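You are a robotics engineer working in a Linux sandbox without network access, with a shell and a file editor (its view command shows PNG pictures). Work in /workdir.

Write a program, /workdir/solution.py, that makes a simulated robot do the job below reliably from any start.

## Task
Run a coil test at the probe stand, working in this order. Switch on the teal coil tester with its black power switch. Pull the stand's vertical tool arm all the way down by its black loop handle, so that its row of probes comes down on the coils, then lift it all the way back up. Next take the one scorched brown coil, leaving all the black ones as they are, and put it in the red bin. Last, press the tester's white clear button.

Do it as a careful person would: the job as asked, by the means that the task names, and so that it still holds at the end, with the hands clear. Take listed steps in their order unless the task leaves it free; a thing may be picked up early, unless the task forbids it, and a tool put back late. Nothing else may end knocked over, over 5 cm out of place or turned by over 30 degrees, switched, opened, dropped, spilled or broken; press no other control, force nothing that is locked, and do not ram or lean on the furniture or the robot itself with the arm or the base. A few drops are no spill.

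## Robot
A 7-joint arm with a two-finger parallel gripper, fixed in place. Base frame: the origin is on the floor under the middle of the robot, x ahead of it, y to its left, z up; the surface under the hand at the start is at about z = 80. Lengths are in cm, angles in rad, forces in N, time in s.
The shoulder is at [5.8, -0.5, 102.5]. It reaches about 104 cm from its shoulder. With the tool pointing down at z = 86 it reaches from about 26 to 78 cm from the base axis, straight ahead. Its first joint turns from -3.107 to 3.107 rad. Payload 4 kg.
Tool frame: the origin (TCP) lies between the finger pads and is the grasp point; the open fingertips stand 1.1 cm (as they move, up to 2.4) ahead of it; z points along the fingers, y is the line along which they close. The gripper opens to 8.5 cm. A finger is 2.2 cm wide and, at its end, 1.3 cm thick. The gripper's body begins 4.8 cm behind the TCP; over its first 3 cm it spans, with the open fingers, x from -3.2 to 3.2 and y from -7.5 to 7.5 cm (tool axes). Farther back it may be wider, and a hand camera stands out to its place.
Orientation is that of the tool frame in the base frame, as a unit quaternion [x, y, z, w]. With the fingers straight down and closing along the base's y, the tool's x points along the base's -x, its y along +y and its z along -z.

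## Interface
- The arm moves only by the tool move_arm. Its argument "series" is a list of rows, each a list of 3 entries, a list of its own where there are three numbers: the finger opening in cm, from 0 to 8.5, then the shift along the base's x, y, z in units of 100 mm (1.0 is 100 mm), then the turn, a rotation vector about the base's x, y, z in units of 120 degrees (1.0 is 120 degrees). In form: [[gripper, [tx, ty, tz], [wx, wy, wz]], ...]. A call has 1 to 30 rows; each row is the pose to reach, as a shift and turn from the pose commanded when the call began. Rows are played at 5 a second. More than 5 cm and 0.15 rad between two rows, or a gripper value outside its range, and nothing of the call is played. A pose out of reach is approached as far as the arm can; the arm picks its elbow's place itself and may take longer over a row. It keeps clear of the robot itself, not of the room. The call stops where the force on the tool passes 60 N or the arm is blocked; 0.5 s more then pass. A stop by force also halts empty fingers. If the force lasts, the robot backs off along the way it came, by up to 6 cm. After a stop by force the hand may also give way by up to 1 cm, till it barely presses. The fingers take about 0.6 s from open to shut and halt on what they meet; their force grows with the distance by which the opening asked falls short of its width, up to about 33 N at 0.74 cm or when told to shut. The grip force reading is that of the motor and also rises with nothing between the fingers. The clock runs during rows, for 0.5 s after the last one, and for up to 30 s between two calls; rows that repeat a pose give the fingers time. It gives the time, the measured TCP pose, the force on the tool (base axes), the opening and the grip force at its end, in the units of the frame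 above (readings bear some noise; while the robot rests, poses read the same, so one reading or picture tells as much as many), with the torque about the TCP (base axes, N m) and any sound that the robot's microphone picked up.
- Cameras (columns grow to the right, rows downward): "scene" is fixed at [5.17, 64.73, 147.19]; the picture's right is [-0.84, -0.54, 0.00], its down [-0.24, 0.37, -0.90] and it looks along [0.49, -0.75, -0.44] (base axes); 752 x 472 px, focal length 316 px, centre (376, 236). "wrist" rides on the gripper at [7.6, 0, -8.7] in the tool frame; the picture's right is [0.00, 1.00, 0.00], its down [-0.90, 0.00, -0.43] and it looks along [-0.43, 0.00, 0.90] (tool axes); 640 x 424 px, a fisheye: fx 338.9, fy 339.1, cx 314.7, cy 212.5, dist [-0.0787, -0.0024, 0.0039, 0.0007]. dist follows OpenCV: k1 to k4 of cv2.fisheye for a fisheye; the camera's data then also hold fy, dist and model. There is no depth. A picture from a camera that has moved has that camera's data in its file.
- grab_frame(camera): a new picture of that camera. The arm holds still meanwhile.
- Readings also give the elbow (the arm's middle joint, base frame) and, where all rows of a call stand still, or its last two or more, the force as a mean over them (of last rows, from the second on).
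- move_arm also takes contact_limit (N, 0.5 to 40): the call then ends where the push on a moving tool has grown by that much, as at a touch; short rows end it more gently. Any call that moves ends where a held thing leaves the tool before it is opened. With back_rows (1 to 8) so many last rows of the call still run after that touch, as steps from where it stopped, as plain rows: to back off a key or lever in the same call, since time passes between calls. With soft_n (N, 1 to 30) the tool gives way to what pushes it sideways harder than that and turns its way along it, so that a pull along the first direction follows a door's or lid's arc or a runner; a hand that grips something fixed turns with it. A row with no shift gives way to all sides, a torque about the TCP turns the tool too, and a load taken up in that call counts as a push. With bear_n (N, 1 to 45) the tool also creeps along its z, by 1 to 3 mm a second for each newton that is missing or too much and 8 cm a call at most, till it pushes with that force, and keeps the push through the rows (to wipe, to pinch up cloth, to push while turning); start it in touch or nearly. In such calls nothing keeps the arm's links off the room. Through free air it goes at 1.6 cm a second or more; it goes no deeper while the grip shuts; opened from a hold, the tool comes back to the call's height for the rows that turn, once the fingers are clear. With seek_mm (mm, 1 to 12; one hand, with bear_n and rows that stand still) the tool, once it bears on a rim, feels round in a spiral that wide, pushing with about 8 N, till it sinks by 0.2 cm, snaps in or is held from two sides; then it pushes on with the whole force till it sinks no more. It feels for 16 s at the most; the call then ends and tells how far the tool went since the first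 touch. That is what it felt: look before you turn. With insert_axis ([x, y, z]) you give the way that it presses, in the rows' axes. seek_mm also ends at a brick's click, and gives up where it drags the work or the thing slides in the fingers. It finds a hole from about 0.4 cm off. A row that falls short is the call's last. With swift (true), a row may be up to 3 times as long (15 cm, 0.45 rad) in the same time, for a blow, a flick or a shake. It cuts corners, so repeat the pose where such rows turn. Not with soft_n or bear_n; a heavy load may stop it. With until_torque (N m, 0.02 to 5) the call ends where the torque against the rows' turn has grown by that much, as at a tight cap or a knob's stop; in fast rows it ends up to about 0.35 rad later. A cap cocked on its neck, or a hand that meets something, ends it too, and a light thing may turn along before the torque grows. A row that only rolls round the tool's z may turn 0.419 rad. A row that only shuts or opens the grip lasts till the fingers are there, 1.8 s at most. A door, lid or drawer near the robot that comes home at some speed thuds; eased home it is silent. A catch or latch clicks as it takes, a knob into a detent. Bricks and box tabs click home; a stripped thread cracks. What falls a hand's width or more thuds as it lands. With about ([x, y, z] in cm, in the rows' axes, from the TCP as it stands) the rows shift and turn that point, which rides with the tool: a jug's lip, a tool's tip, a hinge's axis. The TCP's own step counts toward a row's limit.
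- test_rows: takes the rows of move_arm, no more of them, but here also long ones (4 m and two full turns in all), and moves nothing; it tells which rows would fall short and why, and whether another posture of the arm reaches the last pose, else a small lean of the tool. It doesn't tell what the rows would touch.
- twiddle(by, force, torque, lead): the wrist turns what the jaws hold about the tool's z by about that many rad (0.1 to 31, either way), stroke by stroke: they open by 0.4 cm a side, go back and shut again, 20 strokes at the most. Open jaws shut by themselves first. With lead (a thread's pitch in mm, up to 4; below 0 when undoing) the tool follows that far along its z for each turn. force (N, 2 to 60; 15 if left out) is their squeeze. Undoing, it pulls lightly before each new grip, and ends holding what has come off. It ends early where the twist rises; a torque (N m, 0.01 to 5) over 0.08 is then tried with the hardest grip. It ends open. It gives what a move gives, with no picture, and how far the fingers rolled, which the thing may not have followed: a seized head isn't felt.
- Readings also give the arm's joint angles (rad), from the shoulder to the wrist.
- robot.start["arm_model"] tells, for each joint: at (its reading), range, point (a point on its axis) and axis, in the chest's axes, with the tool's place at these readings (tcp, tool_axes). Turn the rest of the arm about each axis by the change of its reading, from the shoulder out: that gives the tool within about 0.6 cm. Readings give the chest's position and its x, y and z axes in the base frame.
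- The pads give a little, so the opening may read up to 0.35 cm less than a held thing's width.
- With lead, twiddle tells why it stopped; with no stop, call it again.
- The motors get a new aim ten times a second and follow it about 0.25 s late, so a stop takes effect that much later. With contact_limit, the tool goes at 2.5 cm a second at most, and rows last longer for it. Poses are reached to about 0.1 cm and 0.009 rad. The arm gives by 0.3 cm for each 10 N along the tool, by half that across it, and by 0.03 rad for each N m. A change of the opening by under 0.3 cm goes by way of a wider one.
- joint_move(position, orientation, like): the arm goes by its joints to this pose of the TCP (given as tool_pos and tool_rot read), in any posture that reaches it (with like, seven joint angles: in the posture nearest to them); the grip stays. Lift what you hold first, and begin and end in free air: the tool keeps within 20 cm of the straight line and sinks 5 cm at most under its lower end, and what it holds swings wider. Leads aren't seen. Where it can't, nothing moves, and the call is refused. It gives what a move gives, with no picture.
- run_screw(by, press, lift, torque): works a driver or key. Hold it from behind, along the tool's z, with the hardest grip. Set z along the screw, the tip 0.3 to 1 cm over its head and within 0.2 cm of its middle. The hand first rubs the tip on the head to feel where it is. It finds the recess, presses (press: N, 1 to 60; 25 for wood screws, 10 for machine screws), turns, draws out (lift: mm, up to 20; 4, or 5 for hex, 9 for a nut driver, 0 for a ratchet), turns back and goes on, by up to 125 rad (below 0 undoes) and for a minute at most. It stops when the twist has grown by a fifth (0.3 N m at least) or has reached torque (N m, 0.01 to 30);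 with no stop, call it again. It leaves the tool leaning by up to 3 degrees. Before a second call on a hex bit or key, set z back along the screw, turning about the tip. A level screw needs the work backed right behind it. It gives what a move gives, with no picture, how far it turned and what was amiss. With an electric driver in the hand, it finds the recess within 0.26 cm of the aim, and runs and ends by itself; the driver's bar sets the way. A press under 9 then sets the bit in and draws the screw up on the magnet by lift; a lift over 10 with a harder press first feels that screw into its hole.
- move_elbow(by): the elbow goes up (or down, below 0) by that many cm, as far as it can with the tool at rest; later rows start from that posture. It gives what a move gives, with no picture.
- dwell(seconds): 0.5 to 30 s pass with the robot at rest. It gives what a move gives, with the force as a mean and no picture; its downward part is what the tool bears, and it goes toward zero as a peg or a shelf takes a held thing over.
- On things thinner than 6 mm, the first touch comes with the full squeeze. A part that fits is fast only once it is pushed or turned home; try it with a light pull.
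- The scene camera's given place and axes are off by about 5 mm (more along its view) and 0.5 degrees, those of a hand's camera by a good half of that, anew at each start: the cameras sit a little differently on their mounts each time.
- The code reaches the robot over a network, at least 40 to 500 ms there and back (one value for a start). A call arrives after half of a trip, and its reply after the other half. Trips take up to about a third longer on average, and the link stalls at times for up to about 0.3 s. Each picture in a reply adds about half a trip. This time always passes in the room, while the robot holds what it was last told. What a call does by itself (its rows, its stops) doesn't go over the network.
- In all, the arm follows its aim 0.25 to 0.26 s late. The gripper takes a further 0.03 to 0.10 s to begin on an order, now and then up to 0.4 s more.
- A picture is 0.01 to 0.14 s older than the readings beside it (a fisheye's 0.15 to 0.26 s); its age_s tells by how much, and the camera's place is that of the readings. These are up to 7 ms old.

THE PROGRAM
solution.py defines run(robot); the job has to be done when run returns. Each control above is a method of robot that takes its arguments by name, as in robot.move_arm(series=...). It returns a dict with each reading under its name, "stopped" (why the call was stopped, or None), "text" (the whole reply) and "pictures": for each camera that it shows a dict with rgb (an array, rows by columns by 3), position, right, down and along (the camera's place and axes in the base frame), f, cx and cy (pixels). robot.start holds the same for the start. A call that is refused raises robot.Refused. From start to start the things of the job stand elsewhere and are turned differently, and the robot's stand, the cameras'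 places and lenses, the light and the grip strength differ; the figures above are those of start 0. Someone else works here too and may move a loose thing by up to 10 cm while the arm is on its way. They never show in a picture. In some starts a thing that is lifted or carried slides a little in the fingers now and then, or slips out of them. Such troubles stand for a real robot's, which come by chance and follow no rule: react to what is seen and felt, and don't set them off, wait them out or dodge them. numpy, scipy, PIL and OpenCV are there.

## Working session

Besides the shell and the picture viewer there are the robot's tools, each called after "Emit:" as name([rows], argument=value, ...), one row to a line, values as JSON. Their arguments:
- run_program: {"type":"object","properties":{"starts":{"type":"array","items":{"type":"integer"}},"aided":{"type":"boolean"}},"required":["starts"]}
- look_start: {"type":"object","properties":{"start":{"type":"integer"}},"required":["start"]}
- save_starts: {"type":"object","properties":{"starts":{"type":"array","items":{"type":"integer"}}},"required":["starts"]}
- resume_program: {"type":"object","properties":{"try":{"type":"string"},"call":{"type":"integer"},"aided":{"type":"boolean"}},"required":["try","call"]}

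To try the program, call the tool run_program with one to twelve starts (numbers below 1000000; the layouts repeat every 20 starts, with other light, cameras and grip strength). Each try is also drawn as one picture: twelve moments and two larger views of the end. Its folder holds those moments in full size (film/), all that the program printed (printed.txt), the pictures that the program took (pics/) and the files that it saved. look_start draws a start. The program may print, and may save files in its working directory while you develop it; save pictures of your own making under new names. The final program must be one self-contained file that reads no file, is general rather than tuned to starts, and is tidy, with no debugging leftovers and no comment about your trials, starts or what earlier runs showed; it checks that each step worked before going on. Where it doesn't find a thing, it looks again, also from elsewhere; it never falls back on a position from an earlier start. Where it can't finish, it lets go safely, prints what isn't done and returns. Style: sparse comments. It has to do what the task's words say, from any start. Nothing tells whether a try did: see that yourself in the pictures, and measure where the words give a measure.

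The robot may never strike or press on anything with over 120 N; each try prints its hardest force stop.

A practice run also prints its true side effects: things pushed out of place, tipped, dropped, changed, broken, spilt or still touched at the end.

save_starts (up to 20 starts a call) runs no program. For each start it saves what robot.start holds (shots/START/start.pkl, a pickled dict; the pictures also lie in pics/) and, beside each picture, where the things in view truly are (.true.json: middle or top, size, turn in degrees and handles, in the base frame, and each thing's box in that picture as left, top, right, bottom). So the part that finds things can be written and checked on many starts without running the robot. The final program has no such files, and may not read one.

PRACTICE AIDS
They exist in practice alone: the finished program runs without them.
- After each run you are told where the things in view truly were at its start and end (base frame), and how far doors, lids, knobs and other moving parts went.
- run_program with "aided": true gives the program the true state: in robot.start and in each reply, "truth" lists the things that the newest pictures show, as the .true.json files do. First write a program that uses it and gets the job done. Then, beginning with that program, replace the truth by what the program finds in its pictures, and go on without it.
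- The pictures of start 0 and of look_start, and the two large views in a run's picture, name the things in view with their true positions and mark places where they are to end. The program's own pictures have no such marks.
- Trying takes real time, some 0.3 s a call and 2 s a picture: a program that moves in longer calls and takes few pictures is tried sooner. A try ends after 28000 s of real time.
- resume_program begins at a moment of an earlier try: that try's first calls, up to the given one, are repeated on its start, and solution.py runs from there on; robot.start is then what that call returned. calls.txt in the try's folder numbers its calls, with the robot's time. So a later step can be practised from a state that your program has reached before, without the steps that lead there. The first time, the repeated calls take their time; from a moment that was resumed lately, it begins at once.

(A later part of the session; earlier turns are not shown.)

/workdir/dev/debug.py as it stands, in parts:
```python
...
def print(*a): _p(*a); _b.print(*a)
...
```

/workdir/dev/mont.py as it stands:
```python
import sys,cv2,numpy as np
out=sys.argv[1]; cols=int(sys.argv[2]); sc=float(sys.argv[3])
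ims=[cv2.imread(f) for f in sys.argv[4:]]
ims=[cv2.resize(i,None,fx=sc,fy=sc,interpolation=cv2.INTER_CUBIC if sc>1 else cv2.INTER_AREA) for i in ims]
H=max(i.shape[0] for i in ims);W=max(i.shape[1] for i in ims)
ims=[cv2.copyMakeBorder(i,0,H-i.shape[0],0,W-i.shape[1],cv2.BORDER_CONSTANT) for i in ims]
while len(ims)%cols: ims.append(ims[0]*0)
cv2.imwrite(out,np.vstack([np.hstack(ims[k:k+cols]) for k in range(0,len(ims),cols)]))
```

Emit:
run_program(starts=[620,645,646,647,648,649], aided=true)

```text
start 620: the program ran to its end; ended at 281 s after 177 calls; force stops 0; side effects: none; picture: runs/018_start620/film.png
truly, at the start (base frame, cm): tester power switch middle [61.2, 16.5, 88.1], turned to 0.0 degrees (shut 0.0, open 90.0); vertical tool arm middle [67.8, -17.9, 119.8], slid to 0.0 (shut 0.0, open 11.4); coil part middle [67.8, -24.9, 94.2], turned -90.0 degrees; reject bin middle [33.9, -50.0, 82.5], turned 78.0 degrees; tester clear button middle [61.2, 7.5, 87.1], slid to -0.0 (shut 0.0, open 0.4)
truly, at the end (base frame, cm): tester power switch middle [61.2, 16.5, 88.1], turned to 0.0 degrees (shut 0.0, open 90.0); vertical tool arm middle [67.8, -17.9, 119.8], slid to 0.0 (shut 0.0, open 11.4); coil part middle [35.7, -58.9, 82.3], turned -41.0 degrees; reject bin middle [34.1, -51.2, 82.5], turned 77.0 degrees; tester clear button middle [61.2, 7.5, 87.1], slid to -0.0 (shut 0.0, open 0.4); coil part middle [59.7, -50.0, 94.1], turned -91.0 degrees; coil part middle [59.8, -43.8, 94.1], turned -90.0 degrees; coil part middle [59.5, -62.1, 94.1], turned -91.0 degrees; coil part middle [68.4, -56.2, 94.1], turned -92.0 degrees; coil part middle [68.6, -44.0, 94.1], turned -91.0 degrees; coil part middle [68.2, -68.4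, 94.1], turned -91.0 degrees; coil part middle [68.3, -31.0, 94.1], turned -90.0 degrees; press ram middle [58.5, -87.0, 96.8], slid to -0.0 (shut 0.0, open 3.1); rework tray middle [75.0, -56.5, 86.0], turned -91.0 degrees; coil part middle [77.3, -50.3, 94.1], turned -91.0 degrees; coil part middle [77.2, -56.4, 94.1], turned -91.0 degrees
truly, parts that move: tester power switch turns from 0 (shut) to 90 (open) degrees: 0 at the start, 0 to 0 on the way, 0 at the end; vertical tool arm slides from 0 (shut) to 114 (open) mm: 0 at the start, 0 to 0 on the way, 0 at the end; tester clear button slides from 0 (shut) to 4 (open) mm: -0 at the start, -0 to -0 on the way, -0 at the end; first test probe slides from 0 (shut) to 6 (open) mm: -0 at the start, -0 to -0 on the way, -0 at the end; second test probe slides from 0 (shut) to 6 (open) mm: -0 at the start, -0 to -0 on the way, -0 at the end; third test probe slides from 0 (shut) to 6 (open) mm: -0 at the start, -0 to -0 on the way, -0 at the end; fourth test probe slides from 0 (shut) to 6 (open) mm: -0 at the start, -0 to -0 on the way, -0 at the end; infeed speed switch turns from 0 (shut) to 90 (open) degrees: 0 at the start, 0 to 0 on the way, 0 at the end
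  picked Ring w1.3 bin[-28.2, -29.3, 16.1] stand[6.5, -8.9, 16.1] grip 0.65
35 [52.41, -8.78, 98.22] stopped in row 2: the force on the tool changed by as much as was asked; the commanded pose now lies on the ro
drop 1 at bin [-11.2, -41.7]
49 [41.33, -11.28, 83.12] stopped in row 8: the force on the tool changed by as much as was asked; the commanded pose now lies on the ro
  picked Hold w0.8 bin[0.9, -39.4, 0.9] stand[-19.2, 6.5, 0.9] grip 0.63
drop 2 at bin [-4.1, 8.3]
  picked Hold w0.8 bin[-5.2, 11.2, 0.9] stand[-23.3, -44.3, 0.9] grip 0.66
drop 3 at bin [-9.5, 3.7]
87 [44.15, -58.76, 82.08] stopped in row 10: the force on the tool changed by as much as was asked; the commanded pose now lies on the r
  picked Hold w4.2 bin[-11.7, 6.7, 0.9] stand[-16.0, -41.2, 0.9] grip 4.25
drop 4 at bin [-6.4, -7.8]
  picked Ring w1.6 bin[-7.9, -10.7, 0.5] stand[-16.4, -23.4, 0.5] grip 1.67
drop 5 at bin [-3.2, 7.6]
  FAILED pick Ring w1.5 bin[-1.7, 7.5, 0.9] stand[-26.0, -40.0, 0.9]
134 [33.85, -57.56, 87.32] stopped in row 10: the force on the tool changed by as much as was asked; the commanded pose now lies on the r
  FAILED pick Ring w1.5 bin[-1.6, 6.4, 1.6] stand[-26.1, -40.1, 1.6]
144 [34.21, -57.68, 87.28] stopped in row 9: the force on the tool changed by as much as was asked; the commanded pose now lies on the ro
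  FAILED pick Ring w1.6 bin[-1.8, 6.4, 1.2] stand[-26.0, -40.1, 1.2]
154 [34.04, -57.72, 87.28] stopped in row 10: the force on the tool changed by as much as was asked; the commanded pose now lies on the r
  FAILED pick Ring w1.5 bin[-1.7, 6.4, 1.3] stand[-26.0, -40.1, 1.3]
164 [34.11, -57.62, 87.29] stopped in row 10: the force on the tool changed by as much as was asked; the commanded pose now lies on the r
  FAILED pick Ring w1.5 bin[-1.5, 6.4, 1.5] stand[-26.0, -40.1, 1.5]
174 [34.14, -57.7, 87.31] stopped in row 10: the force on the tool changed by as much as was asked; the commanded pose now lies on the r
  FAILED pick Ring w1.6 bin[-1.6, 6.5, 1.4] stand[-26.0, -40.1, 1.4]
out of attempts

start 645: the program ran to its end; ended at 230 s after 134 calls; force stops 0; side effects: none; picture: runs/018_start645/film.png
truly, at the start (base frame, cm): tester power switch middle [61.2, 11.5, 88.1], turned to 0.0 degrees (shut 0.0, open 90.0); vertical tool arm middle [67.8, -22.9, 119.8], slid to 0.0 (shut 0.0, open 11.4); coil part middle [67.8, -29.9, 94.2], turned -90.0 degrees; reject bin middle [37.1, -44.4, 82.5], turned 134.0 degrees; tester clear button middle [61.2, 2.5, 87.1], slid to -0.0 (shut 0.0, open 0.4)
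truly, at the end (base frame, cm): tester power switch middle [61.2, 11.5, 88.1], turned to 0.0 degrees (shut 0.0, open 90.0); vertical tool arm middle [67.8, -22.9, 119.8], slid to 0.0 (shut 0.0, open 11.4); coil part middle [34.9, -44.7, 81.1], turned -50.0 degrees; reject bin middle [36.9, -44.6, 82.5], turned 134.0 degrees; coil part middle [59.8, -48.8, 94.1], turned -90.0 degrees; coil part middle [59.7, -55.0, 94.1], turned -91.0 degrees; coil part middle [68.6, -49.0, 94.1], turned -91.0 degrees; coil part middle [59.5, -67.1, 94.1], turned -91.0 degrees; coil part middle [68.4, -36.0, 94.1], turned -90.0 degrees; coil part middle [68.4, -61.2, 94.1], turned -92.0 degrees; coil part middle [72.8, -36.0, 94.1], turned -90.0 degrees; coil part middle [68.4, -23.8, 94.1], turned -90.0 degrees; coil part middle [72.8, -29.9, 94.1], turned -90.0 degrees; coil part middle [77.4, -49.1, 94.1], turned -91.0 degrees; coil part middle [77.2, -36.0, 94.1], turned -90.0 degrees; coil part middle [68.4, -17.7, 94.1], turned -90.0 degrees
truly, parts that move: tester power switch turns from 0 (shut) to 90 (open) degrees: 0 at the start, 0 to 0 on the way, 0 at the end; vertical tool arm slides from 0 (shut) to 114 (open) mm: 0 at the start, 0 to 0 on the way, 0 at the end; tester clear button slides from 0 (shut) to 4 (open) mm: -0 at the start, -0 to -0 on the way, -0 at the end; second test probe slides from 0 (shut) to 6 (open) mm: -0 at the start, -0 to -0 on the way, -0 at the end; third test probe slides from 0 (shut) to 6 (open) mm: -0 at the start, -0 to -0 on the way, -0 at the end; fourth test probe slides from 0 (shut) to 6 (open) mm: -0 at the start, -0 to -0 on the way, -0 at the end; infeed speed switch turns from 0 (shut) to 90 (open) degrees: 0 at the start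, 0 to 0 on the way, 0 at the end; infeed stop button slides from 0 (shut) to 4 (open) mm: -0 at the start, -0 to -0 on the way, -0 at the end
  picked Ring w1.3 bin[31.6, -9.4, 16.1] stand[6.6, -9.1, 16.1] grip 0.64
drop 1 at bin [19.2, 1.0]
44 [52.48, -35.74, 83.23] stopped in row 9: the force on the tool changed by as much as was asked; the commanded pose now lies on the ro
  picked Hold w0.8 bin[17.1, -5.5, 0.9] stand[-7.8, -13.0, 0.9] grip 0.63
drop 2 at bin [-3.0, -8.2]
  picked Hold w0.8 bin[-15.5, -5.1, 0.9] stand[-30.6, -36.2, 0.9] grip 0.63
drop 3 at bin [9.6, -0.8]
  picked Hold w0.8 bin[12.0, -0.7, 0.9] stand[-14.8, -13.4, 0.9] grip 0.63
drop 4 at bin [9.3, 3.1]
101 [42.47, -30.29, 83.04] stopped in row 8: the force on the tool changed by as much as was asked; the commanded pose now lies on the ro
  picked Hold w0.8 bin[14.1, 5.7, 0.9] stand[-18.2, -7.6, 0.9] grip 0.65
drop 5 at bin [10.3, -4.4]
120 [48.72, -39.67, 83.14] stopped in row 8: the force on the tool changed by as much as was asked; the commanded pose now lies on the ro
  picked Hold w0.8 bin[11.9, -5.3, 0.9] stand[-11.7, -16.9, 0.9] grip 0.65
IN BIN

start 646: the program ran to its end; ended at 343 s after 169 calls; force stops 0; side effects: none; picture: runs/018_start646/film.png
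truly, at the start (base frame, cm): tester power switch middle [51.4, -42.2, 88.1], turned to 0.0 degrees (shut 0.0, open 90.0); vertical tool arm middle [31.8, -71.2, 119.8], slid to 0.0 (shut 0.0, open 11.4); coil part middle [26.8, -76.2, 94.2], turned -135.0 degrees; reject bin middle [25.8, -45.0, 82.5], turned 2.0 degrees; tester clear button middle [45.1, -48.6, 87.1], slid to -0.0 (shut 0.0, open 0.4); first test probe middle [41.6, -62.3, 108.0], slid to -0.0 (shut 0.0, open 0.6); second test probe middle [40.2, -63.6, 108.0], slid to -0.0 (shut 0.0, open 0.6)
truly, at the end (base frame, cm): tester power switch middle [51.4, -42.2, 88.1], turned to 0.0 degrees (shut 0.0, open 90.0); vertical tool arm middle [31.8, -71.2, 119.8], slid to 0.0 (shut 0.0, open 11.4); coil part middle [37.4, -43.8, 82.3], turned 108.0 degrees; reject bin middle [25.8, -44.3, 82.5], turned -5.0 degrees; coil part middle [40.2, -63.6, 94.1], turned -135.0 degrees; coil part middle [35.8, -68.0, 94.1], turned -135.0 degrees; coil part middle [43.3, -66.7, 94.1], turned -135.0 degrees; coil part middle [31.5, -72.2, 94.1], turned -135.0 degrees; coil part middle [39.0, -71.0, 94.1], turned -135.0 degrees; coil part middle [34.7, -75.4, 94.1], turned -135.0 degrees; coil part middle [46.4, -69.9, 94.1], turned -134.0 degrees; coil part middle [42.1, -74.2, 94.1], turned -136.0 degrees; coil part middle [30.3, -79.7, 94.1], turned -135.0 degrees; coil part middle [37.7, -78.5, 94.1], turned -135.0 degrees; test tray middle [36.1, -77.1, 86.0], turned -135.0 degrees; coil part middle [49.5, -73.0, 94.1], turned -135.0 degrees
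truly, parts that move: tester power switch turns from 0 (shut) to 90 (open) degrees: 0 at the start, 0 to 0 on the way, 0 at the end; vertical tool arm slides from 0 (shut) to 114 (open) mm: 0 at the start, 0 to 0 on the way, 0 at the end; tester clear button slides from 0 (shut) to 4 (open) mm: -0 at the start, -0 to -0 on the way, -0 at the end; first test probe slides from 0 (shut) to 6 (open) mm: -0 at the start, -0 to -0 on the way, -0 at the end; second test probe slides from 0 (shut) to 6 (open) mm: -0 at the start, -0 to -0 on the way, -0 at the end; third test probe slides from 0 (shut) to 6 (open) mm: -0 at the start, -0 to -0 on the way, -0 at the end; fourth test probe slides from 0 (shut) to 6 (open) mm: -0 at the start, -0 to -0 on the way, -0 at the end; fifth test probe slides from 0 (shut) to 6 (open) mm: -0 at the start, -0 to -0 on the way, -0 at the end
  picked Ring w1.3 bin[-32.2, 1.8, 16.1] stand[6.5, -9.2, 16.1] grip 0.63
drop 1 at bin [2.3, -7.5]
46 [35.1, -49.05, 83.75] stopped in row 7: the force on the tool changed by as much as was asked; the commanded pose now lies on the ro
  picked Hold w0.8 bin[-4.5, -9.2, 0.9] stand[-6.1, 17.9, 0.9] grip 0.69
drop 2 at bin [-3.0, -7.9]
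67 [34.28, -48.06, 84.89] stopped in row 5: the force on the tool changed by as much as was asked; the commanded pose now lies on the ro
  FAILED pick Hold w0.8 bin[-3.7, -8.9, 0.9] stand[-7.0, 18.1, 0.9]
84 [34.63, -44.84, 82.0] stopped in row 10: the force on the tool changed by as much as was asked; the commanded pose now lies on the r
  picked Hold w4.2 bin[-0.3, -8.9, 0.9] stand[-9.5, 20.6, 0.9] grip 4.21
drop 3 at bin [-0.0, -7.5]
103 [34.11, -46.81, 83.34] stopped in row 8: the force on the tool changed by as much as was asked; the commanded pose now lies on the ro
  FAILED pick Ring w1.6 bin[-1.8, -8.3, 0.4] stand[-8.7, 18.8, 0.4]
116 [35.62, -44.4, 86.81] stopped in row 10: the force on the tool changed by as much as was asked; the commanded pose now lies on the r
  FAILED pick Ring w1.5 bin[-0.3, -11.7, 0.7] stand[-6.9, 22.0, 0.7]
126 [35.64, -44.19, 86.84] stopped in row 10: the force on the tool changed by as much as was asked; the commanded pose now lies on the r
  FAILED pick Ring w1.6 bin[-0.2, -11.5, 1.1] stand[-7.2, 21.9, 1.1]
136 [35.55, -44.25, 86.81] stopped in row 10: the force on the tool changed by as much as was asked; the commanded pose now lies on the r
  FAILED pick Ring w1.6 bin[-0.2, -11.7, 0.8] stand[-7.0, 22.0, 0.8]
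146 [35.57, -44.22, 86.81] stopped in row 10: the force on the tool changed by as much as was asked; the commanded pose now lies on the r
  FAILED pick Ring w1.6 bin[-0.2, -11.7, 0.8] stand[-7.0, 22.1, 0.8]
156 [35.72, -44.29, 86.84] stopped in row 10: the force on the tool changed by as much as was asked; the commanded pose now lies on the r
  FAILED pick Ring w1.6 bin[-0.2, -11.8, 0.8] stand[-6.9, 22.1, 0.8]
166 [35.61, -44.2, 86.8] stopped in row 10: the force on the tool changed by as much as was asked; the commanded pose now lies on the r
  FAILED pick Ring w1.6 bin[-0.2, -11.8, 1.1] stand[-7.0, 22.1, 1.1]
out of attempts

start 647: the program ran to its end; ended at 330 s after 185 calls; force stops 0; side effects: none; picture: runs/018_start647/film.png
truly, at the start (base frame, cm): tester power switch middle [51.4, -35.1, 88.1], turned to 0.0 degrees (shut 0.0, open 90.0); vertical tool arm middle [31.8, -64.1, 119.8], slid to 0.0 (shut 0.0, open 11.4); coil part middle [26.8, -69.1, 94.2], turned -135.0 degrees; reject bin middle [27.2, -35.6, 82.5], turned 114.0 degrees; tester clear button middle [45.0, -41.5, 87.1], slid to -0.0 (shut 0.0, open 0.4); seventh test probe middle [28.6, -68.1, 108.0], slid to -0.0 (shut 0.0, open 0.6); eighth test probe middle [27.2, -69.5, 108.0], slid to -0.0 (shut 0.0, open 0.6); ninth test probe middle [24.3, -72.4, 108.0], slid to -0.0 (shut 0.0, open 0.6); tenth test probe middle [22.9, -73.8, 108.0], slid to -0.0 (shut 0.0, open 0.6)
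truly, at the end (base frame, cm): tester power switch middle [51.4, -35.1, 88.1], turned to 0.0 degrees (shut 0.0, open 90.0); vertical tool arm middle [31.8, -64.1, 119.8], slid to 0.0 (shut 0.0, open 11.4); coil part middle [6.8, -66.2, 80.7], turned -41.0 degrees; reject bin middle [27.2, -35.6, 82.5], turned 114.0 degrees; tester clear button middle [45.0, -41.5, 87.1], slid to -0.0 (shut 0.0, open 0.4); coil part middle [40.2, -56.5, 94.1], turned -135.0 degrees; coil part middle [35.8, -60.9, 94.1], turned -135.0 degrees; coil part middle [43.3, -59.6, 94.1], turned -135.0 degrees; coil part middle [31.5, -65.2, 94.1], turned -135.0 degrees; coil part middle [39.0, -64.0, 94.1], turned -135.0 degrees; coil part middle [46.4, -62.8, 94.1], turned -135.0 degrees; coil part middle [34.6, -68.3, 94.1], turned -136.0 degrees; coil part middle [42.1, -67.1, 94.1], turned -136.0 degrees; ninth test probe middle [24.3, -72.4, 108.0], slid to -0.0 (shut 0.0, open 0.6); coil part middle [49.5, -65.9, 94.1], turned -135.0 degrees; coil part middle [37.7, -71.4, 94.1], turned -135.0 degrees
truly, parts that move: tester power switch turns from 0 (shut) to 90 (open) degrees: 0 at the start, 0 to 0 on the way, 0 at the end; vertical tool arm slides from 0 (shut) to 114 (open) mm: 0 at the start, 0 to 0 on the way, 0 at the end; tester clear button slides from 0 (shut) to 4 (open) mm: -0 at the start, -0 to -0 on the way, -0 at the end; seventh test probe slides from 0 (shut) to 6 (open) mm: -0 at the start, -0 to -0 on the way, -0 at the end; eighth test probe slides from 0 (shut) to 6 (open) mm: -0 at the start, -0 to -0 on the way, -0 at the end; ninth test probe slides from 0 (shut) to 6 (open) mm: -0 at the start, -0 to -0 on the way, -0 at the end; tenth test probe slides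 from 0 (shut) to 6 (open) mm: -0 at the start, -0 to -0 on the way, -0 at the end; second test probe slides from 0 (shut) to 6 (open) mm: -0 at the start, -0 to -0 on the way, -0 at the end
  picked Ring w1.3 bin[-15.9, -30.2, 16.1] stand[6.5, -9.1, 16.1] grip 0.65
drop 1 at bin [-25.3, -17.2]
44 [7.68, -64.93, 83.64] stopped in row 6: the force on the tool changed by as much as was asked; the commanded pose now lies on the ro
  FAILED pick Hold w4.2 bin[-29.9, -19.0, 0.9] stand[-9.3, -17.8, 0.9]
59 [7.61, -64.91, 83.68] stopped in row 7: the force on the tool changed by as much as was asked; the commanded pose now lies on the ro
  FAILED pick Hold w4.2 bin[-29.9, -19.1, 0.9] stand[-9.3, -17.8, 0.9]
74 [7.65, -64.87, 83.65] stopped in row 7: the force on the tool changed by as much as was asked; the commanded pose now lies on the ro
  FAILED pick Hold w4.2 bin[-29.9, -19.1, 0.9] stand[-9.3, -17.8, 0.9]
89 [7.66, -64.81, 83.7] stopped in row 6: the force on the tool changed by as much as was asked; the commanded pose now lies on the ro
  FAILED pick Hold w4.2 bin[-29.9, -19.0, 0.9] stand[-9.3, -17.8, 0.9]
104 [7.56, -64.8, 83.65] stopped in row 7: the force on the tool changed by as much as was asked; the commanded pose now lies on the ro
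  FAILED pick Hold w4.2 bin[-29.9, -19.0, 0.9] stand[-9.4, -17.8, 0.9]
119 [7.56, -64.79, 83.67] stopped in row 6: the force on the tool changed by as much as was asked; the commanded pose now lies on the ro
  FAILED pick Hold w4.2 bin[-29.9, -19.0, 0.9] stand[-9.4, -17.8, 0.9]
134 [7.58, -64.85, 83.66] stopped in row 7: the force on the tool changed by as much as was asked; the commanded pose now lies on the ro
  FAILED pick Hold w4.2 bin[-30.0, -19.0, 0.9] stand[-9.4, -17.9, 0.9]
149 [7.6, -64.8, 83.67] stopped in row 7: the force on the tool changed by as much as was asked; the commanded pose now lies on the ro
  FAILED pick Hold w4.2 bin[-29.9, -19.0, 0.9] stand[-9.4, -17.8, 0.9]
164 [7.73, -64.71, 83.65] stopped in row 6: the force on the tool changed by as much as was asked; the commanded pose now lies on the ro
  FAILED pick Hold w4.2 bin[-29.8, -19.0, 0.9] stand[-9.3, -17.8, 0.9]
179 [7.66, -64.93, 83.65] stopped in row 6: the force on the tool changed by as much as was asked; the commanded pose now lies on the ro
  FAILED pick Hold w4.2 bin[-29.9, -19.1, 0.9] stand[-9.3, -17.9, 0.9]
out of attempts

start 648: the program ran to its end; ended at 247 s after 163 calls; force stops 0; side effects: none; picture: runs/018_start648/film.png
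truly, at the start (base frame, cm): tester power switch middle [54.9, -38.7, 88.1], turned to 0.0 degrees (shut 0.0, open 90.0); vertical tool arm middle [35.3, -67.7, 119.8], slid to 0.0 (shut 0.0, open 11.4); coil part middle [30.3, -72.6, 94.2], turned -135.0 degrees; reject bin middle [12.9, -58.6, 82.5], turned 16.0 degrees; tester clear button middle [48.6, -45.0, 87.1], slid to -0.0 (shut 0.0, open 0.4)
truly, at the end (base frame, cm): tester power switch middle [54.9, -38.7, 88.1], turned to 0.0 degrees (shut 0.0, open 90.0); vertical tool arm middle [35.3, -67.7, 119.8], slid to 0.0 (shut 0.0, open 11.4); coil part middle [21.8, -57.7, 80.7], turned -142.0 degrees; reject bin middle [13.0, -58.8, 82.5], turned 16.0 degrees; tester clear button middle [48.6, -45.0, 87.1], slid to -0.0 (shut 0.0, open 0.4); coil part middle [11.3, -80.3, 94.1], turned -135.0 degrees; coil part middle [26.4, -77.3, 94.1], turned -135.0 degrees; sixth test probe middle [35.1, -68.7, 108.0], slid to -0.0 (shut 0.0, open 0.6); coil part middle [35.0, -68.7, 94.1], turned -135.0 degrees; coil part middle [39.3, -64.4, 94.1], turned -135.0 degrees; coil part middle [33.8, -76.2, 94.1], turned -135.0 degrees; coil part middle [29.5, -80.4, 94.1], turned -135.0 degrees; coil part middle [6.9, -84.6, 94.1], turned -136.0 degrees; coil part middle [38.2, -71.9, 94.1], turned -136.0 degrees; coil part middle [17.4, -86.7, 94.1], turned -136.0 degrees; second test probe middle [43.7, -60.1, 108.0], slid to -0.0 (shut 0.0, open 0.6)
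truly, parts that move: tester power switch turns from 0 (shut) to 90 (open) degrees: 0 at the start, 0 to 0 on the way, 0 at the end; vertical tool arm slides from 0 (shut) to 114 (open) mm: 0 at the start, 0 to 0 on the way, 0 at the end; tester clear button slides from 0 (shut) to 4 (open) mm: -0 at the start, -0 to -0 on the way, -0 at the end; first test probe slides from 0 (shut) to 6 (open) mm: -0 at the start, -0 to -0 on the way, -0 at the end; second test probe slides from 0 (shut) to 6 (open) mm: -0 at the start, -0 to -0 on the way, -0 at the end; third test probe slides from 0 (shut) to 6 (open) mm: -0 at the start, -0 to -0 on the way, -0 at the end; fourth test probe slides from 0 (shut) to 6 (open) mm: -0 at the start, -0 to -0 on the way, -0 at the end; fifth test probe slides from 0 (shut) to 6 (open) mm: -0 at the start, -0 to -0 on the way, -0 at the end
29 [16.14, -61.51, 102.04] stopped in row 9: the held thing left the tool; the commanded pose is now the measured one
  FAILED pick Ring w1.2 bin[-18.0, -12.3, 16.0] stand[6.7, -9.2, 16.0]
  picked Ring w1.5 bin[-8.6, -5.7, 12.6] stand[-4.6, -8.7, 12.6] grip 0.64
drop 1 at bin [6.7, 7.8]
64 [4.04, -52.15, 81.89] stopped in row 10: the force on the tool changed by as much as was asked; the commanded pose now lies on the r
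  picked Hold w4.2 bin[8.9, 7.1, 0.9] stand[-26.1, -11.6, 0.9] grip 4.26
drop 2 at bin [6.9, 7.9]
83 [1.42, -56.15, 83.09] stopped in row 8: the force on the tool changed by as much as was asked; the commanded pose now lies on the ro
  picked Hold w0.8 bin[5.7, 10.5, 0.9] stand[-25.0, -16.1, 0.9] grip 0.67
drop 3 at bin [-0.5, -7.7]
100 [19.22, -57.52, 87.34] stopped in row 8: the force on the tool changed by as much as was asked; the commanded pose now lies on the ro
  FAILED pick Hold w0.8 bin[-0.5, -6.1, 0.9] stand[-11.5, -4.5, 0.9]
110 [19.0, -57.56, 87.36] stopped in row 9: the force on the tool changed by as much as was asked; the commanded pose now lies on the ro
  FAILED pick Hold w0.8 bin[-0.5, -6.1, 0.9] stand[-11.6, -4.5, 0.9]
120 [19.18, -57.8, 87.34] stopped in row 8: the force on the tool changed by as much as was asked; the commanded pose now lies on the ro
  FAILED pick Hold w0.8 bin[-0.7, -6.1, 0.9] stand[-11.4, -4.6, 0.9]
130 [19.09, -57.41, 87.35] stopped in row 8: the force on the tool changed by as much as was asked; the commanded pose now lies on the ro
  FAILED pick Hold w0.8 bin[-0.4, -6.1, 0.9] stand[-11.6, -4.5, 0.9]
140 [19.04, -57.34, 87.35] stopped in row 8: the force on the tool changed by as much as was asked; the commanded pose now lies on the ro
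  FAILED pick Hold w0.8 bin[-0.5, -6.1, 0.9] stand[-11.6, -4.5, 0.9]
150 [19.13, -57.78, 87.35] stopped in row 8: the force on the tool changed by as much as was asked; the commanded pose now lies on the ro
  FAILED pick Hold w0.8 bin[-0.3, -6.1, 0.9] stand[-11.6, -4.5, 0.9]
160 [19.13, -57.4, 87.38] stopped in row 8: the force on the tool changed by as much as was asked; the commanded pose now lies on the ro
  FAILED pick Hold w0.8 bin[-0.3, -6.2, 0.9] stand[-11.6, -4.5, 0.9]
out of attempts

start 649: the program ran to its end; ended at 109 s after 57 calls; force stops 0; side effects: none; picture: runs/018_start649/film.png
truly, at the start (base frame, cm): tester power switch middle [62.0, -38.7, 88.1], turned to 0.0 degrees (shut 0.0, open 90.0); vertical tool arm middle [42.4, -67.7, 119.8], slid to 0.0 (shut 0.0, open 11.4); coil part middle [37.4, -72.6, 94.2], turned -135.0 degrees; reject bin middle [16.6, -62.8, 82.5], turned -64.0 degrees; tester clear button middle [55.7, -45.0, 87.1], slid to -0.0 (shut 0.0, open 0.4)
truly, at the end (base frame, cm): tester power switch middle [62.0, -38.7, 88.1], turned to 0.0 degrees (shut 0.0, open 90.0); vertical tool arm middle [42.4, -67.7, 119.8], slid to 0.0 (shut 0.0, open 11.4); coil part middle [14.6, -57.3, 82.2], turned -146.0 degrees; reject bin middle [10.8, -54.9, 82.5], turned -65.0 degrees; tester clear button middle [55.7, -45.0, 87.1], slid to -0.0 (shut 0.0, open 0.4); coil part middle [18.4, -80.3, 94.1], turned -135.0 degrees; coil part middle [14.0, -84.6, 94.1], turned -136.0 degrees; coil part middle [33.5, -77.3, 94.1], turned -135.0 degrees; coil part middle [42.1, -68.7, 94.1], turned -135.0 degrees; coil part middle [24.5, -86.7, 94.1], turned -136.0 degrees; coil part middle [36.6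, -80.4, 94.1], turned -135.0 degrees; coil part middle [46.4, -64.4, 94.1], turned -135.0 degrees; coil part middle [40.9, -76.1, 94.1], turned -134.0 degrees; coil part middle [45.3, -71.9, 94.1], turned -135.0 degrees; coil part middle [5.3, -93.1, 94.1], turned -136.0 degrees; coil part middle [50.8, -60.1, 94.1], turned -135.0 degrees
truly, parts that move: tester power switch turns from 0 (shut) to 90 (open) degrees: 0 at the start, 0 to 0 on the way, 0 at the end; vertical tool arm slides from 0 (shut) to 114 (open) mm: 0 at the start, 0 to 0 on the way, 0 at the end; tester clear button slides from 0 (shut) to 4 (open) mm: -0 at the start, -0 to -0 on the way, -0 at the end; fourth test probe slides from 0 (shut) to 6 (open) mm: -0 at the start, -0 to -0 on the way, -0 at the end; fifth test probe slides from 0 (shut) to 6 (open) mm: -0 at the start, -0 to -0 on the way, -0 at the end; sixth test probe slides from 0 (shut) to 6 (open) mm: -0 at the start, -0 to -0 on the way, -0 at the end; second test probe slides from 0 (shut) to 6 (open) mm: -0 at the start, -0 to -0 on the way, -0 at the end; third test probe slides from 0 (shut) to 6 (open) mm: -0 at the start, -0 to -0 on the way, -0 at the end
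  picked Ring w1.2 bin[12.8, -18.3, 16.1] stand[6.6, -9.1, 16.1] grip 0.65
drop 1 at bin [9.5, 3.4]
  picked Hold w0.8 bin[11.3, -1.1, 0.9] stand[-9.5, -4.8, 0.9] grip 0.65
drop 2 at bin [-1.9, 8.4]
IN BIN
```

```bash
cd /workdir && grep -n "" runs/018_start647/log.txt | sed -n '/^[0-9]*:35 /,/^[0-9]*:60 /p' | cut -c1-250; ls runs/018_start647/pics | grep png | tr '\n' ' '
```

```text
77:35 picture wrist
78:      truth coil part [6.8, -66.2, 80.7] -41.0 84
79:      truth reject bin [27.2, -35.6, 82.5] 114.0 0
80:    find_bin (1.13, Frame([ 27.2  -35.3   79.94], 24.0)) [0.2s]
81:    bin_holds_coil False [0.0s]
82:36 t74.6 9 [12.35, -59.44, 101.55] [  0.  -5. -68.] F [0.1, -0.8, 0.2] w 3.2 q [-1.07, 0.75, 0.9, 1.04, -0.59, 1.48, -2.5] 
83:37 picture wrist
84:      truth coil part [6.8, -66.2, 80.7] -41.0 84
85:      truth reject bin [27.2, -35.6, 82.5] 114.0 0
86:38 t76.9 5 [4.02, -62.81, 101.81] [  0.  -5. -68.] F [-0.2, -0.0, 0.1] w 3.2 q [-1.29, 0.83, 0.87, 0.87, -0.63, 1.56, -2.41] 
87:39 picture wrist
88:      truth coil part [6.8, -66.2, 80.7] -41.0 84
89:      truth reject bin [27.2, -35.6, 82.5] 114.0 0
90:    match_lying_coil (0.90, (hold([  7.25 -68.66  80.84] dir 48 w 0.8), hold([  8.81 -63.94  80.84] dir 48 w 4.5), hold([  7.66 -64.85  80.84] dir 138 w 4.2))) [0.4s]
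91:    match_lying_coil (0.89, (hold([  7.02 -68.54  80.84] dir 45 w 0.8), hold([  8.82 -63.91  80.84] dir 45 w 4.5), hold([  7.62 -64.76  80.84] dir 135 w 4.2))) [0.3s]
92:    choose_grasp (68.48, [  9.15 -23.27 -68.53]) [0.3s]
93:    choose_grasp (98.27, [ 13.66 -32.22  42.97]) [0.2s]
94:    choose_grasp (11.23, [  0.    -0.   -38.09]) [0.0s]
95:    find_coil hold([  7.66 -64.85  80.84] dir 138 w 4.2) [1.3s]
96:    choose_grasp (11.23, [  0.    -0.   -38.09]) [0.0s]
97:    plan_grasp ([  0.    -0.   -38.09], 6.15, None) [0.0s]
98:40 t80.8 7 [7.65, -64.79, 90.31] [  0.  -0. -38.] F [-0.0, -0.2, -0.1] w 6.18 q [-1.3, 1.0, 0.73, 0.85, -0.6, 1.46, -1.98] 
99:41 picture wrist
100:      truth coil part [6.8, -66.2, 80.7] -41.0 84
101:      truth reject bin [27.2, -35.6, 82.5] 114.0 0
102:42 t84.1 11 [7.66, -64.85, 85.78] [  0.  -0. -38.] F [-0.1, -0.1, 0.1] w 6.18 q [-1.29, 1.03, 0.71, 0.92, -0.62, 1.36, -1.96] 
103:43 picture wrist
104:      truth coil part [6.8, -66.2, 80.7] -41.0 84
105:      truth reject bin [27.2, -35.6, 82.5] 114.0 0
106:44 t86.8 10 [7.68, -64.93, 83.64] [  0.  -0. -38.] F [0.6, -0.4, 1.2] w 6.18 q [-1.29, 1.06, 0.7, 0.94, -0.62, 1.32, -1.95] STOP stopped in row 6: the force on the tool changed by as much as was asked; the commanded pos
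107:45 t87.8 1 [7.63, -64.87, 84.0] [  0.  -0. -38.] F [-0.2, -0.1, 0.2] w 6.18 q [-1.29, 1.05, 0.7, 0.94, -0.62, 1.32, -1.95] 
108:46 t90.0 4 [7.65, -64.87, 83.97] [  0.  -0. -38.] F [-0.2, 0.2, 0.2] w 0.01 q [-1.29, 1.05, 0.7, 0.94, -0.62, 1.32, -1.95] 
109:47 t92.1 4 [7.65, -64.87, 83.97] [  0.  -0. -38.] F [-0.1, 0.0, -0.0] w 6.16 q [-1.29, 1.05, 0.7, 0.94, -0.62, 1.32, -1.95] 
110:  FAILED pick Hold w4.2 bin[-29.9, -19.0, 0.9] stand[-9.3, -17.8, 0.9]
111:48 t93.7 4 [7.52, -64.89, 88.06] [  0.  -0. -38.] F [0.1, -0.1, -0.3] w 6.16 q [-1.3, 1.01, 0.72, 0.88, -0.6, 1.41, -1.97] 
112:49 t97.0 12 [27.72, -35.72, 101.57] [ -0.  -0. -38.] F [0.0, 0.5, 0.1] w 6.16 q [-0.38, 0.37, 0.91, 1.64, -0.3, 1.28, -2.47] 
113:50 picture wrist
114:      truth coil part [6.8, -66.2, 80.7] -41.0 84
115:      truth reject bin [27.2, -35.6, 82.5] 114.0 0
116:    find_bin (1.14, Frame([ 27.2  -35.3   79.94], 24.0)) [0.3s]
117:    bin_holds_coil False [0.0s]
118:51 t100.5 10 [10.81, -60.89, 101.54] [ -0.  -5. -69.] F [-0.1, -0.9, 0.3] w 6.16 q [-1.12, 0.8, 0.92, 0.96, -0.63, 1.53, -2.51] 
119:52 picture wrist
120:      truth coil part [6.8, -66.2, 80.7] -41.0 84
121:      truth reject bin [27.2, -35.6, 82.5] 114.0 0
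122:53 t102.8 5 [2.42, -63.97, 101.72] [ -0.  -5. -69.] F [-0.4, -0.4, 0.2] w 6.16 q [-1.34, 0.87, 0.88, 0.78, -0.66, 1.61, -2.43] 
123:54 picture wrist
124:      truth coil part [6.8, -66.2, 80.7] -41.0 84
125:      truth reject bin [27.2, -35.6, 82.5] 114.0 0
126:    match_lying_coil (0.85, (hold([  7.06 -68.69  80.84] dir 45 w 0.8), hold([  8.86 -64.06  80.84] dir 45 w 4.5), hold([  7.66 -64.91  80.84] dir 135 w 4.2))) [0.4s]
127:    match_lying_coil (0.85, (hold([  7.25 -68.73  80.84] dir 48 w 0.8), hold([  8.81 -64.01  80.84] dir 48 w 4.5), hold([  7.66 -64.92  80.84] dir 138 w 4.2))) [0.4s]
128:    choose_grasp (67.67, [  7.27 -18.63 -68.7 ]) [0.3s]
129:    choose_grasp (100.57, [ 20.46 -21.94  43.01]) [0.2s]
130:    choose_grasp (10.11, [  0.    -0.   -48.09]) [0.0s]
131:    find_coil hold([  7.66 -64.91  80.84] dir 135 w 4.2) [1.4s]
132:    choose_grasp (10.11, [  0.    -0.   -48.09]) [0.0s]
133:    plan_grasp ([  0.    -0.   -48.09], 6.13, None) [0.0s]
134:55 t106.6 6 [7.66, -64.75, 90.33] [ -0.  -0. -48.] F [0.2, -0.5, -0.4] w 6.16 q [-1.28, 1.0, 0.78, 0.85, -0.64, 1.47, -2.14] 
135:56 picture wrist
136:      truth coil part [6.8, -66.2, 80.7] -41.0 84
137:      truth reject bin [27.2, -35.6, 82.5] 114.0 0
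138:57 t110.2 11 [7.63, -64.84, 85.73] [ -0.  -0. -48.] F [-0.0, 0.0, -0.0] w 6.16 q [-1.27, 1.05, 0.77, 0.92, -0.65, 1.37, -2.12] 
139:58 picture wrist
140:      truth coil part [6.8, -66.2, 80.7] -41.0 84
141:      truth reject bin [27.2, -35.6, 82.5] 114.0 0
142:59 t112.9 10 [7.61, -64.91, 83.68] [ -0.  -0. -48.] F [-0.3, 0.6, 1.0] w 6.16 q [-1.26, 1.07, 0.76, 0.95, -0.66, 1.33, -2.1] STOP stopped in row 7: the force on the tool changed by as much as was asked; the commanded pos
143:60 t113.9 1 [7.61, -64.87, 84.02] [ -0.  -0. -48.] F [0.5, -0.2, -0.3] w 6.16 q [-1.26, 1.06, 0.76, 0.94, -0.66, 1.34, -2.11] 
000_scene.png 000_wrist.png 005_wrist.png 008_wrist.png 010_wrist.png 013_wrist.png 017_wrist.png 019_wrist.png 022_wrist.png 025_wrist.png 027_wrist.png 029_wrist.png 032_wrist.png 045_wrist.png 048_wrist.png 050_wrist.png 053_wrist.png 055_wrist.png 064_wrist.png 067_wrist.png 069_wrist.png 072_wrist.png 074_wrist.png 083_wrist.png 086_wrist.png 088_wrist.png 090_wrist.png 093_wrist.png 101_wrist.png 104_wrist.png 106_wrist.png 108_wrist.png 111_wrist.png 119_wrist.png 121_wrist.png 123_wrist.png 126_wrist.png 128_wrist.png 136_wrist.png 139_wrist.png 141_wrist.png 143_wrist.png 145_wrist.png 153_wrist.png 156_wrist.png 158_wrist.png 160_wrist.png 162_wrist.png 170_wrist.png 172_wrist.png 175_wrist.png 177_wrist.png 179_wrist.png 187_wrist.png 189_wrist.png 191_wrist.png 194_wrist.png 196_wrist.png 204_wrist.png 206_wrist.png 208_wrist.png 210_wrist.png 212_wrist.png 220_wrist.png 
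```

```bash
cd /workdir && P=runs/018_start647/pics; python3 dev/mont.py /tmp/m.png 2 1 $P/048_wrist.png $P/050_wrist.png $P/053_wrist.png $P/055_wrist.png
```

```text
(no output)
```

View /tmp/m.png

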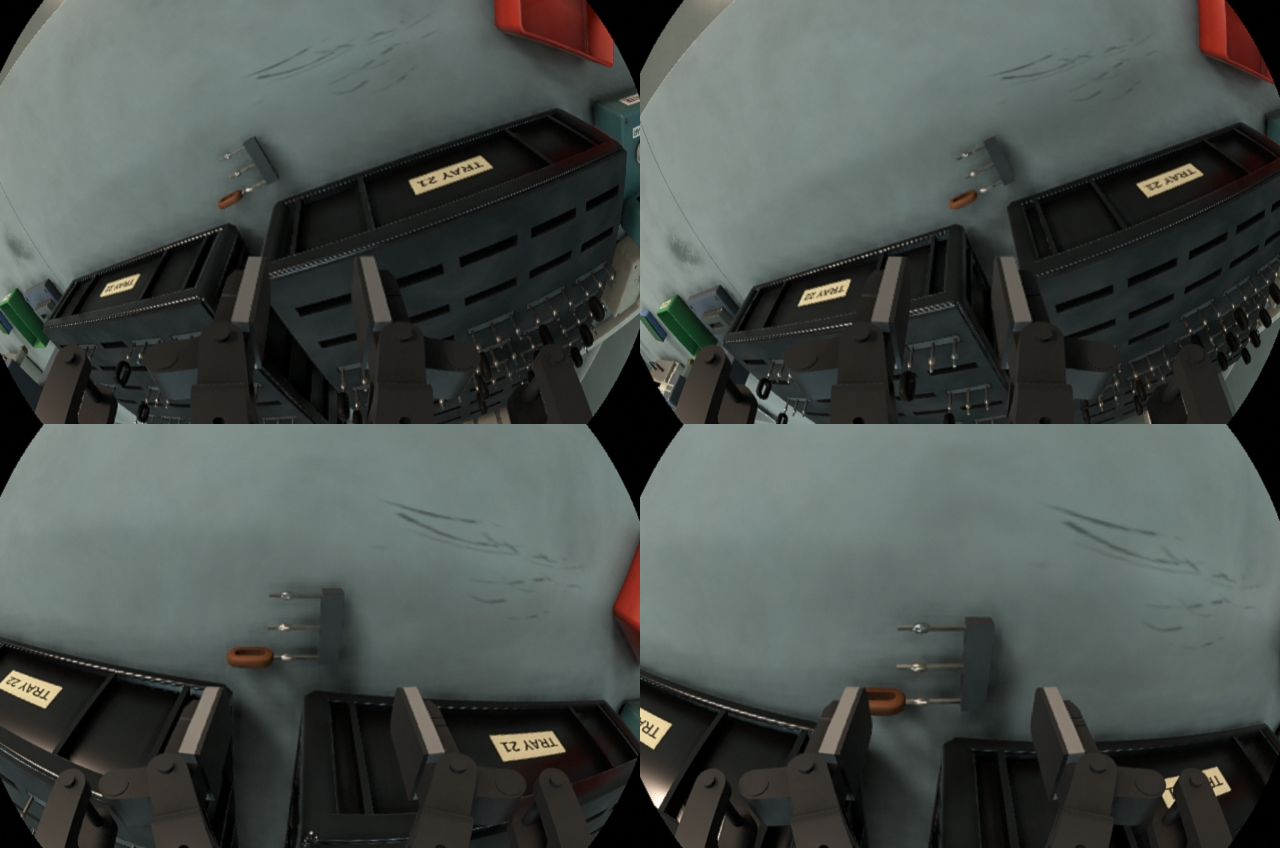

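```bash
cd /workdir && cat > solution.py <<'EOF'
import numpy as np, cv2
def run(robot):
    for c in ('wrist','scene'):
        r = robot.grab_frame(camera=c)
        cv2.imwrite('peek_%s.png' % c, np.asarray(r['pictures'][c]['rgb'])[..., ::-1])
    r = robot.move_arm(series=[[6.15,[0,0,-0.03],[0,0,0]]]*4)
    print(r['text'])
EOF
```

```text
(no output)
```

Emit:
resume_program(try="018_start647", call=44)

```text
start 647: the program ran to its end; ended at 87 s after 3 calls; force stops 0; side effects: tray21 is still touched; picture: runs/019_start647/film.png
truly, at the start (base frame, cm): tester power switch middle [51.4, -35.1, 88.1], turned to 0.0 degrees (shut 0.0, open 90.0); vertical tool arm middle [31.8, -64.1, 119.8], slid to 0.0 (shut 0.0, open 11.4); coil part middle [26.8, -69.1, 94.2], turned -135.0 degrees; reject bin middle [27.2, -35.6, 82.5], turned 114.0 degrees; tester clear button middle [45.0, -41.5, 87.1], slid to -0.0 (shut 0.0, open 0.4); seventh test probe middle [28.6, -68.1, 108.0], slid to -0.0 (shut 0.0, open 0.6); eighth test probe middle [27.2, -69.5, 108.0], slid to -0.0 (shut 0.0, open 0.6); ninth test probe middle [24.3, -72.4, 108.0], slid to -0.0 (shut 0.0, open 0.6); tenth test probe middle [22.9, -73.8, 108.0], slid to -0.0 (shut 0.0, open 0.6)
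truly, at the end (base frame, cm): tester power switch middle [51.4, -35.1, 88.1], turned to 0.0 degrees (shut 0.0, open 90.0); vertical tool arm middle [31.8, -64.1, 119.8], slid to 0.0 (shut 0.0, open 11.4); coil part middle [6.6, -65.6, 80.7], turned -39.0 degrees; reject bin middle [27.2, -35.6, 82.5], turned 114.0 degrees; tester clear button middle [45.0, -41.5, 87.1], slid to -0.0 (shut 0.0, open 0.4); coil part middle [22.9, -73.8, 94.1], turned -135.0 degrees; coil part middle [13.9, -83.2, 94.1], turned -136.0 degrees; coil part middle [26.0, -76.9, 94.1], turned -135.0 degrees; coil part middle [31.5, -65.2, 94.1], turned -135.0 degrees; coil part middle [30.3, -72.6, 94.1], turned -135.0 degrees; coil part middle [29.1, -80.0, 94.1], turned -135.0 degrees; coil part middle [34.6, -68.3, 94.1], turned -136.0 degrees; test tray middle [36.1, -70.0, 86.0], turned -135.0 degrees; coil part middle [20.0, -89.5, 94.1], turned -136.0 degrees; coil part middle [33.5, -75.7, 94.1], turned -135.0 degrees; coil part middle [35.8, -60.9, 94.1], turned -135.0 degrees
truly, parts that move: tester power switch turns from 0 (shut) to 90 (open) degrees: 0 at the start, 0 to 0 on the way, 0 at the end; vertical tool arm slides from 0 (shut) to 114 (open) mm: 0 at the start, 0 to 0 on the way, 0 at the end; tester clear button slides from 0 (shut) to 4 (open) mm: -0 at the start, -0 to -0 on the way, -0 at the end; seventh test probe slides from 0 (shut) to 6 (open) mm: -0 at the start, -0 to -0 on the way, -0 at the end; eighth test probe slides from 0 (shut) to 6 (open) mm: -0 at the start, -0 to -0 on the way, -0 at the end; ninth test probe slides from 0 (shut) to 6 (open) mm: -0 at the start, -0 to -0 on the way, -0 at the end; tenth test probe slides from 0 (shut) to 6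 (open) mm: -0 at the start, -0 to -0 on the way, -0 at the end; infeed speed switch turns from 0 (shut) to 90 (open) degrees: 0 at the start, 0 to 0 on the way, 0 at the end
t: 87.3
tool_pos: [7.63, -64.94, 83.62]
tool_rot: [0.326, 0.945, -0.002, 0.004]
contact_force: [0.2, 0.1, 3.3]
mean force: [0.01, 0.67, 3.48]
torque: [-0.15, -0.16, 0.09]
grip_width: 6.19
finger_force: 0.0
joint angles: [-1.292, 1.052, 0.693, 0.949, -0.621, 1.307, -1.944]
elbow: [15.32, -35.74, 123.09]
joints allow a turn about the tool's z of: [1.222, -5.585]
chest position: [0.01, 0.01, 102.48]
chest axes: [[1.0, 0.0, 0.0], [0.0, 1.0, -0.0001], [0.0, 0.0001, 1.0]]
```

```bash
cd /workdir && ls runs/019_start647 runs/019_start647/film runs/019_start647/pics | head -40
```

```text
runs/019_start647:
calls.txt
film
film.png
peek_scene.png
peek_wrist.png
pics
printed.txt
solution.py

runs/019_start647/film:
00_0s.png
01_6s.png
02_19s.png
03_25s.png
04_30s.png
05_47s.png
06_54s.png
07_65s.png
08_73s.png
09_79s.png
10_86s.png
11_87s.png

runs/019_start647/pics:
059_wrist.json
059_wrist.png
060_scene.json
060_scene.png
```

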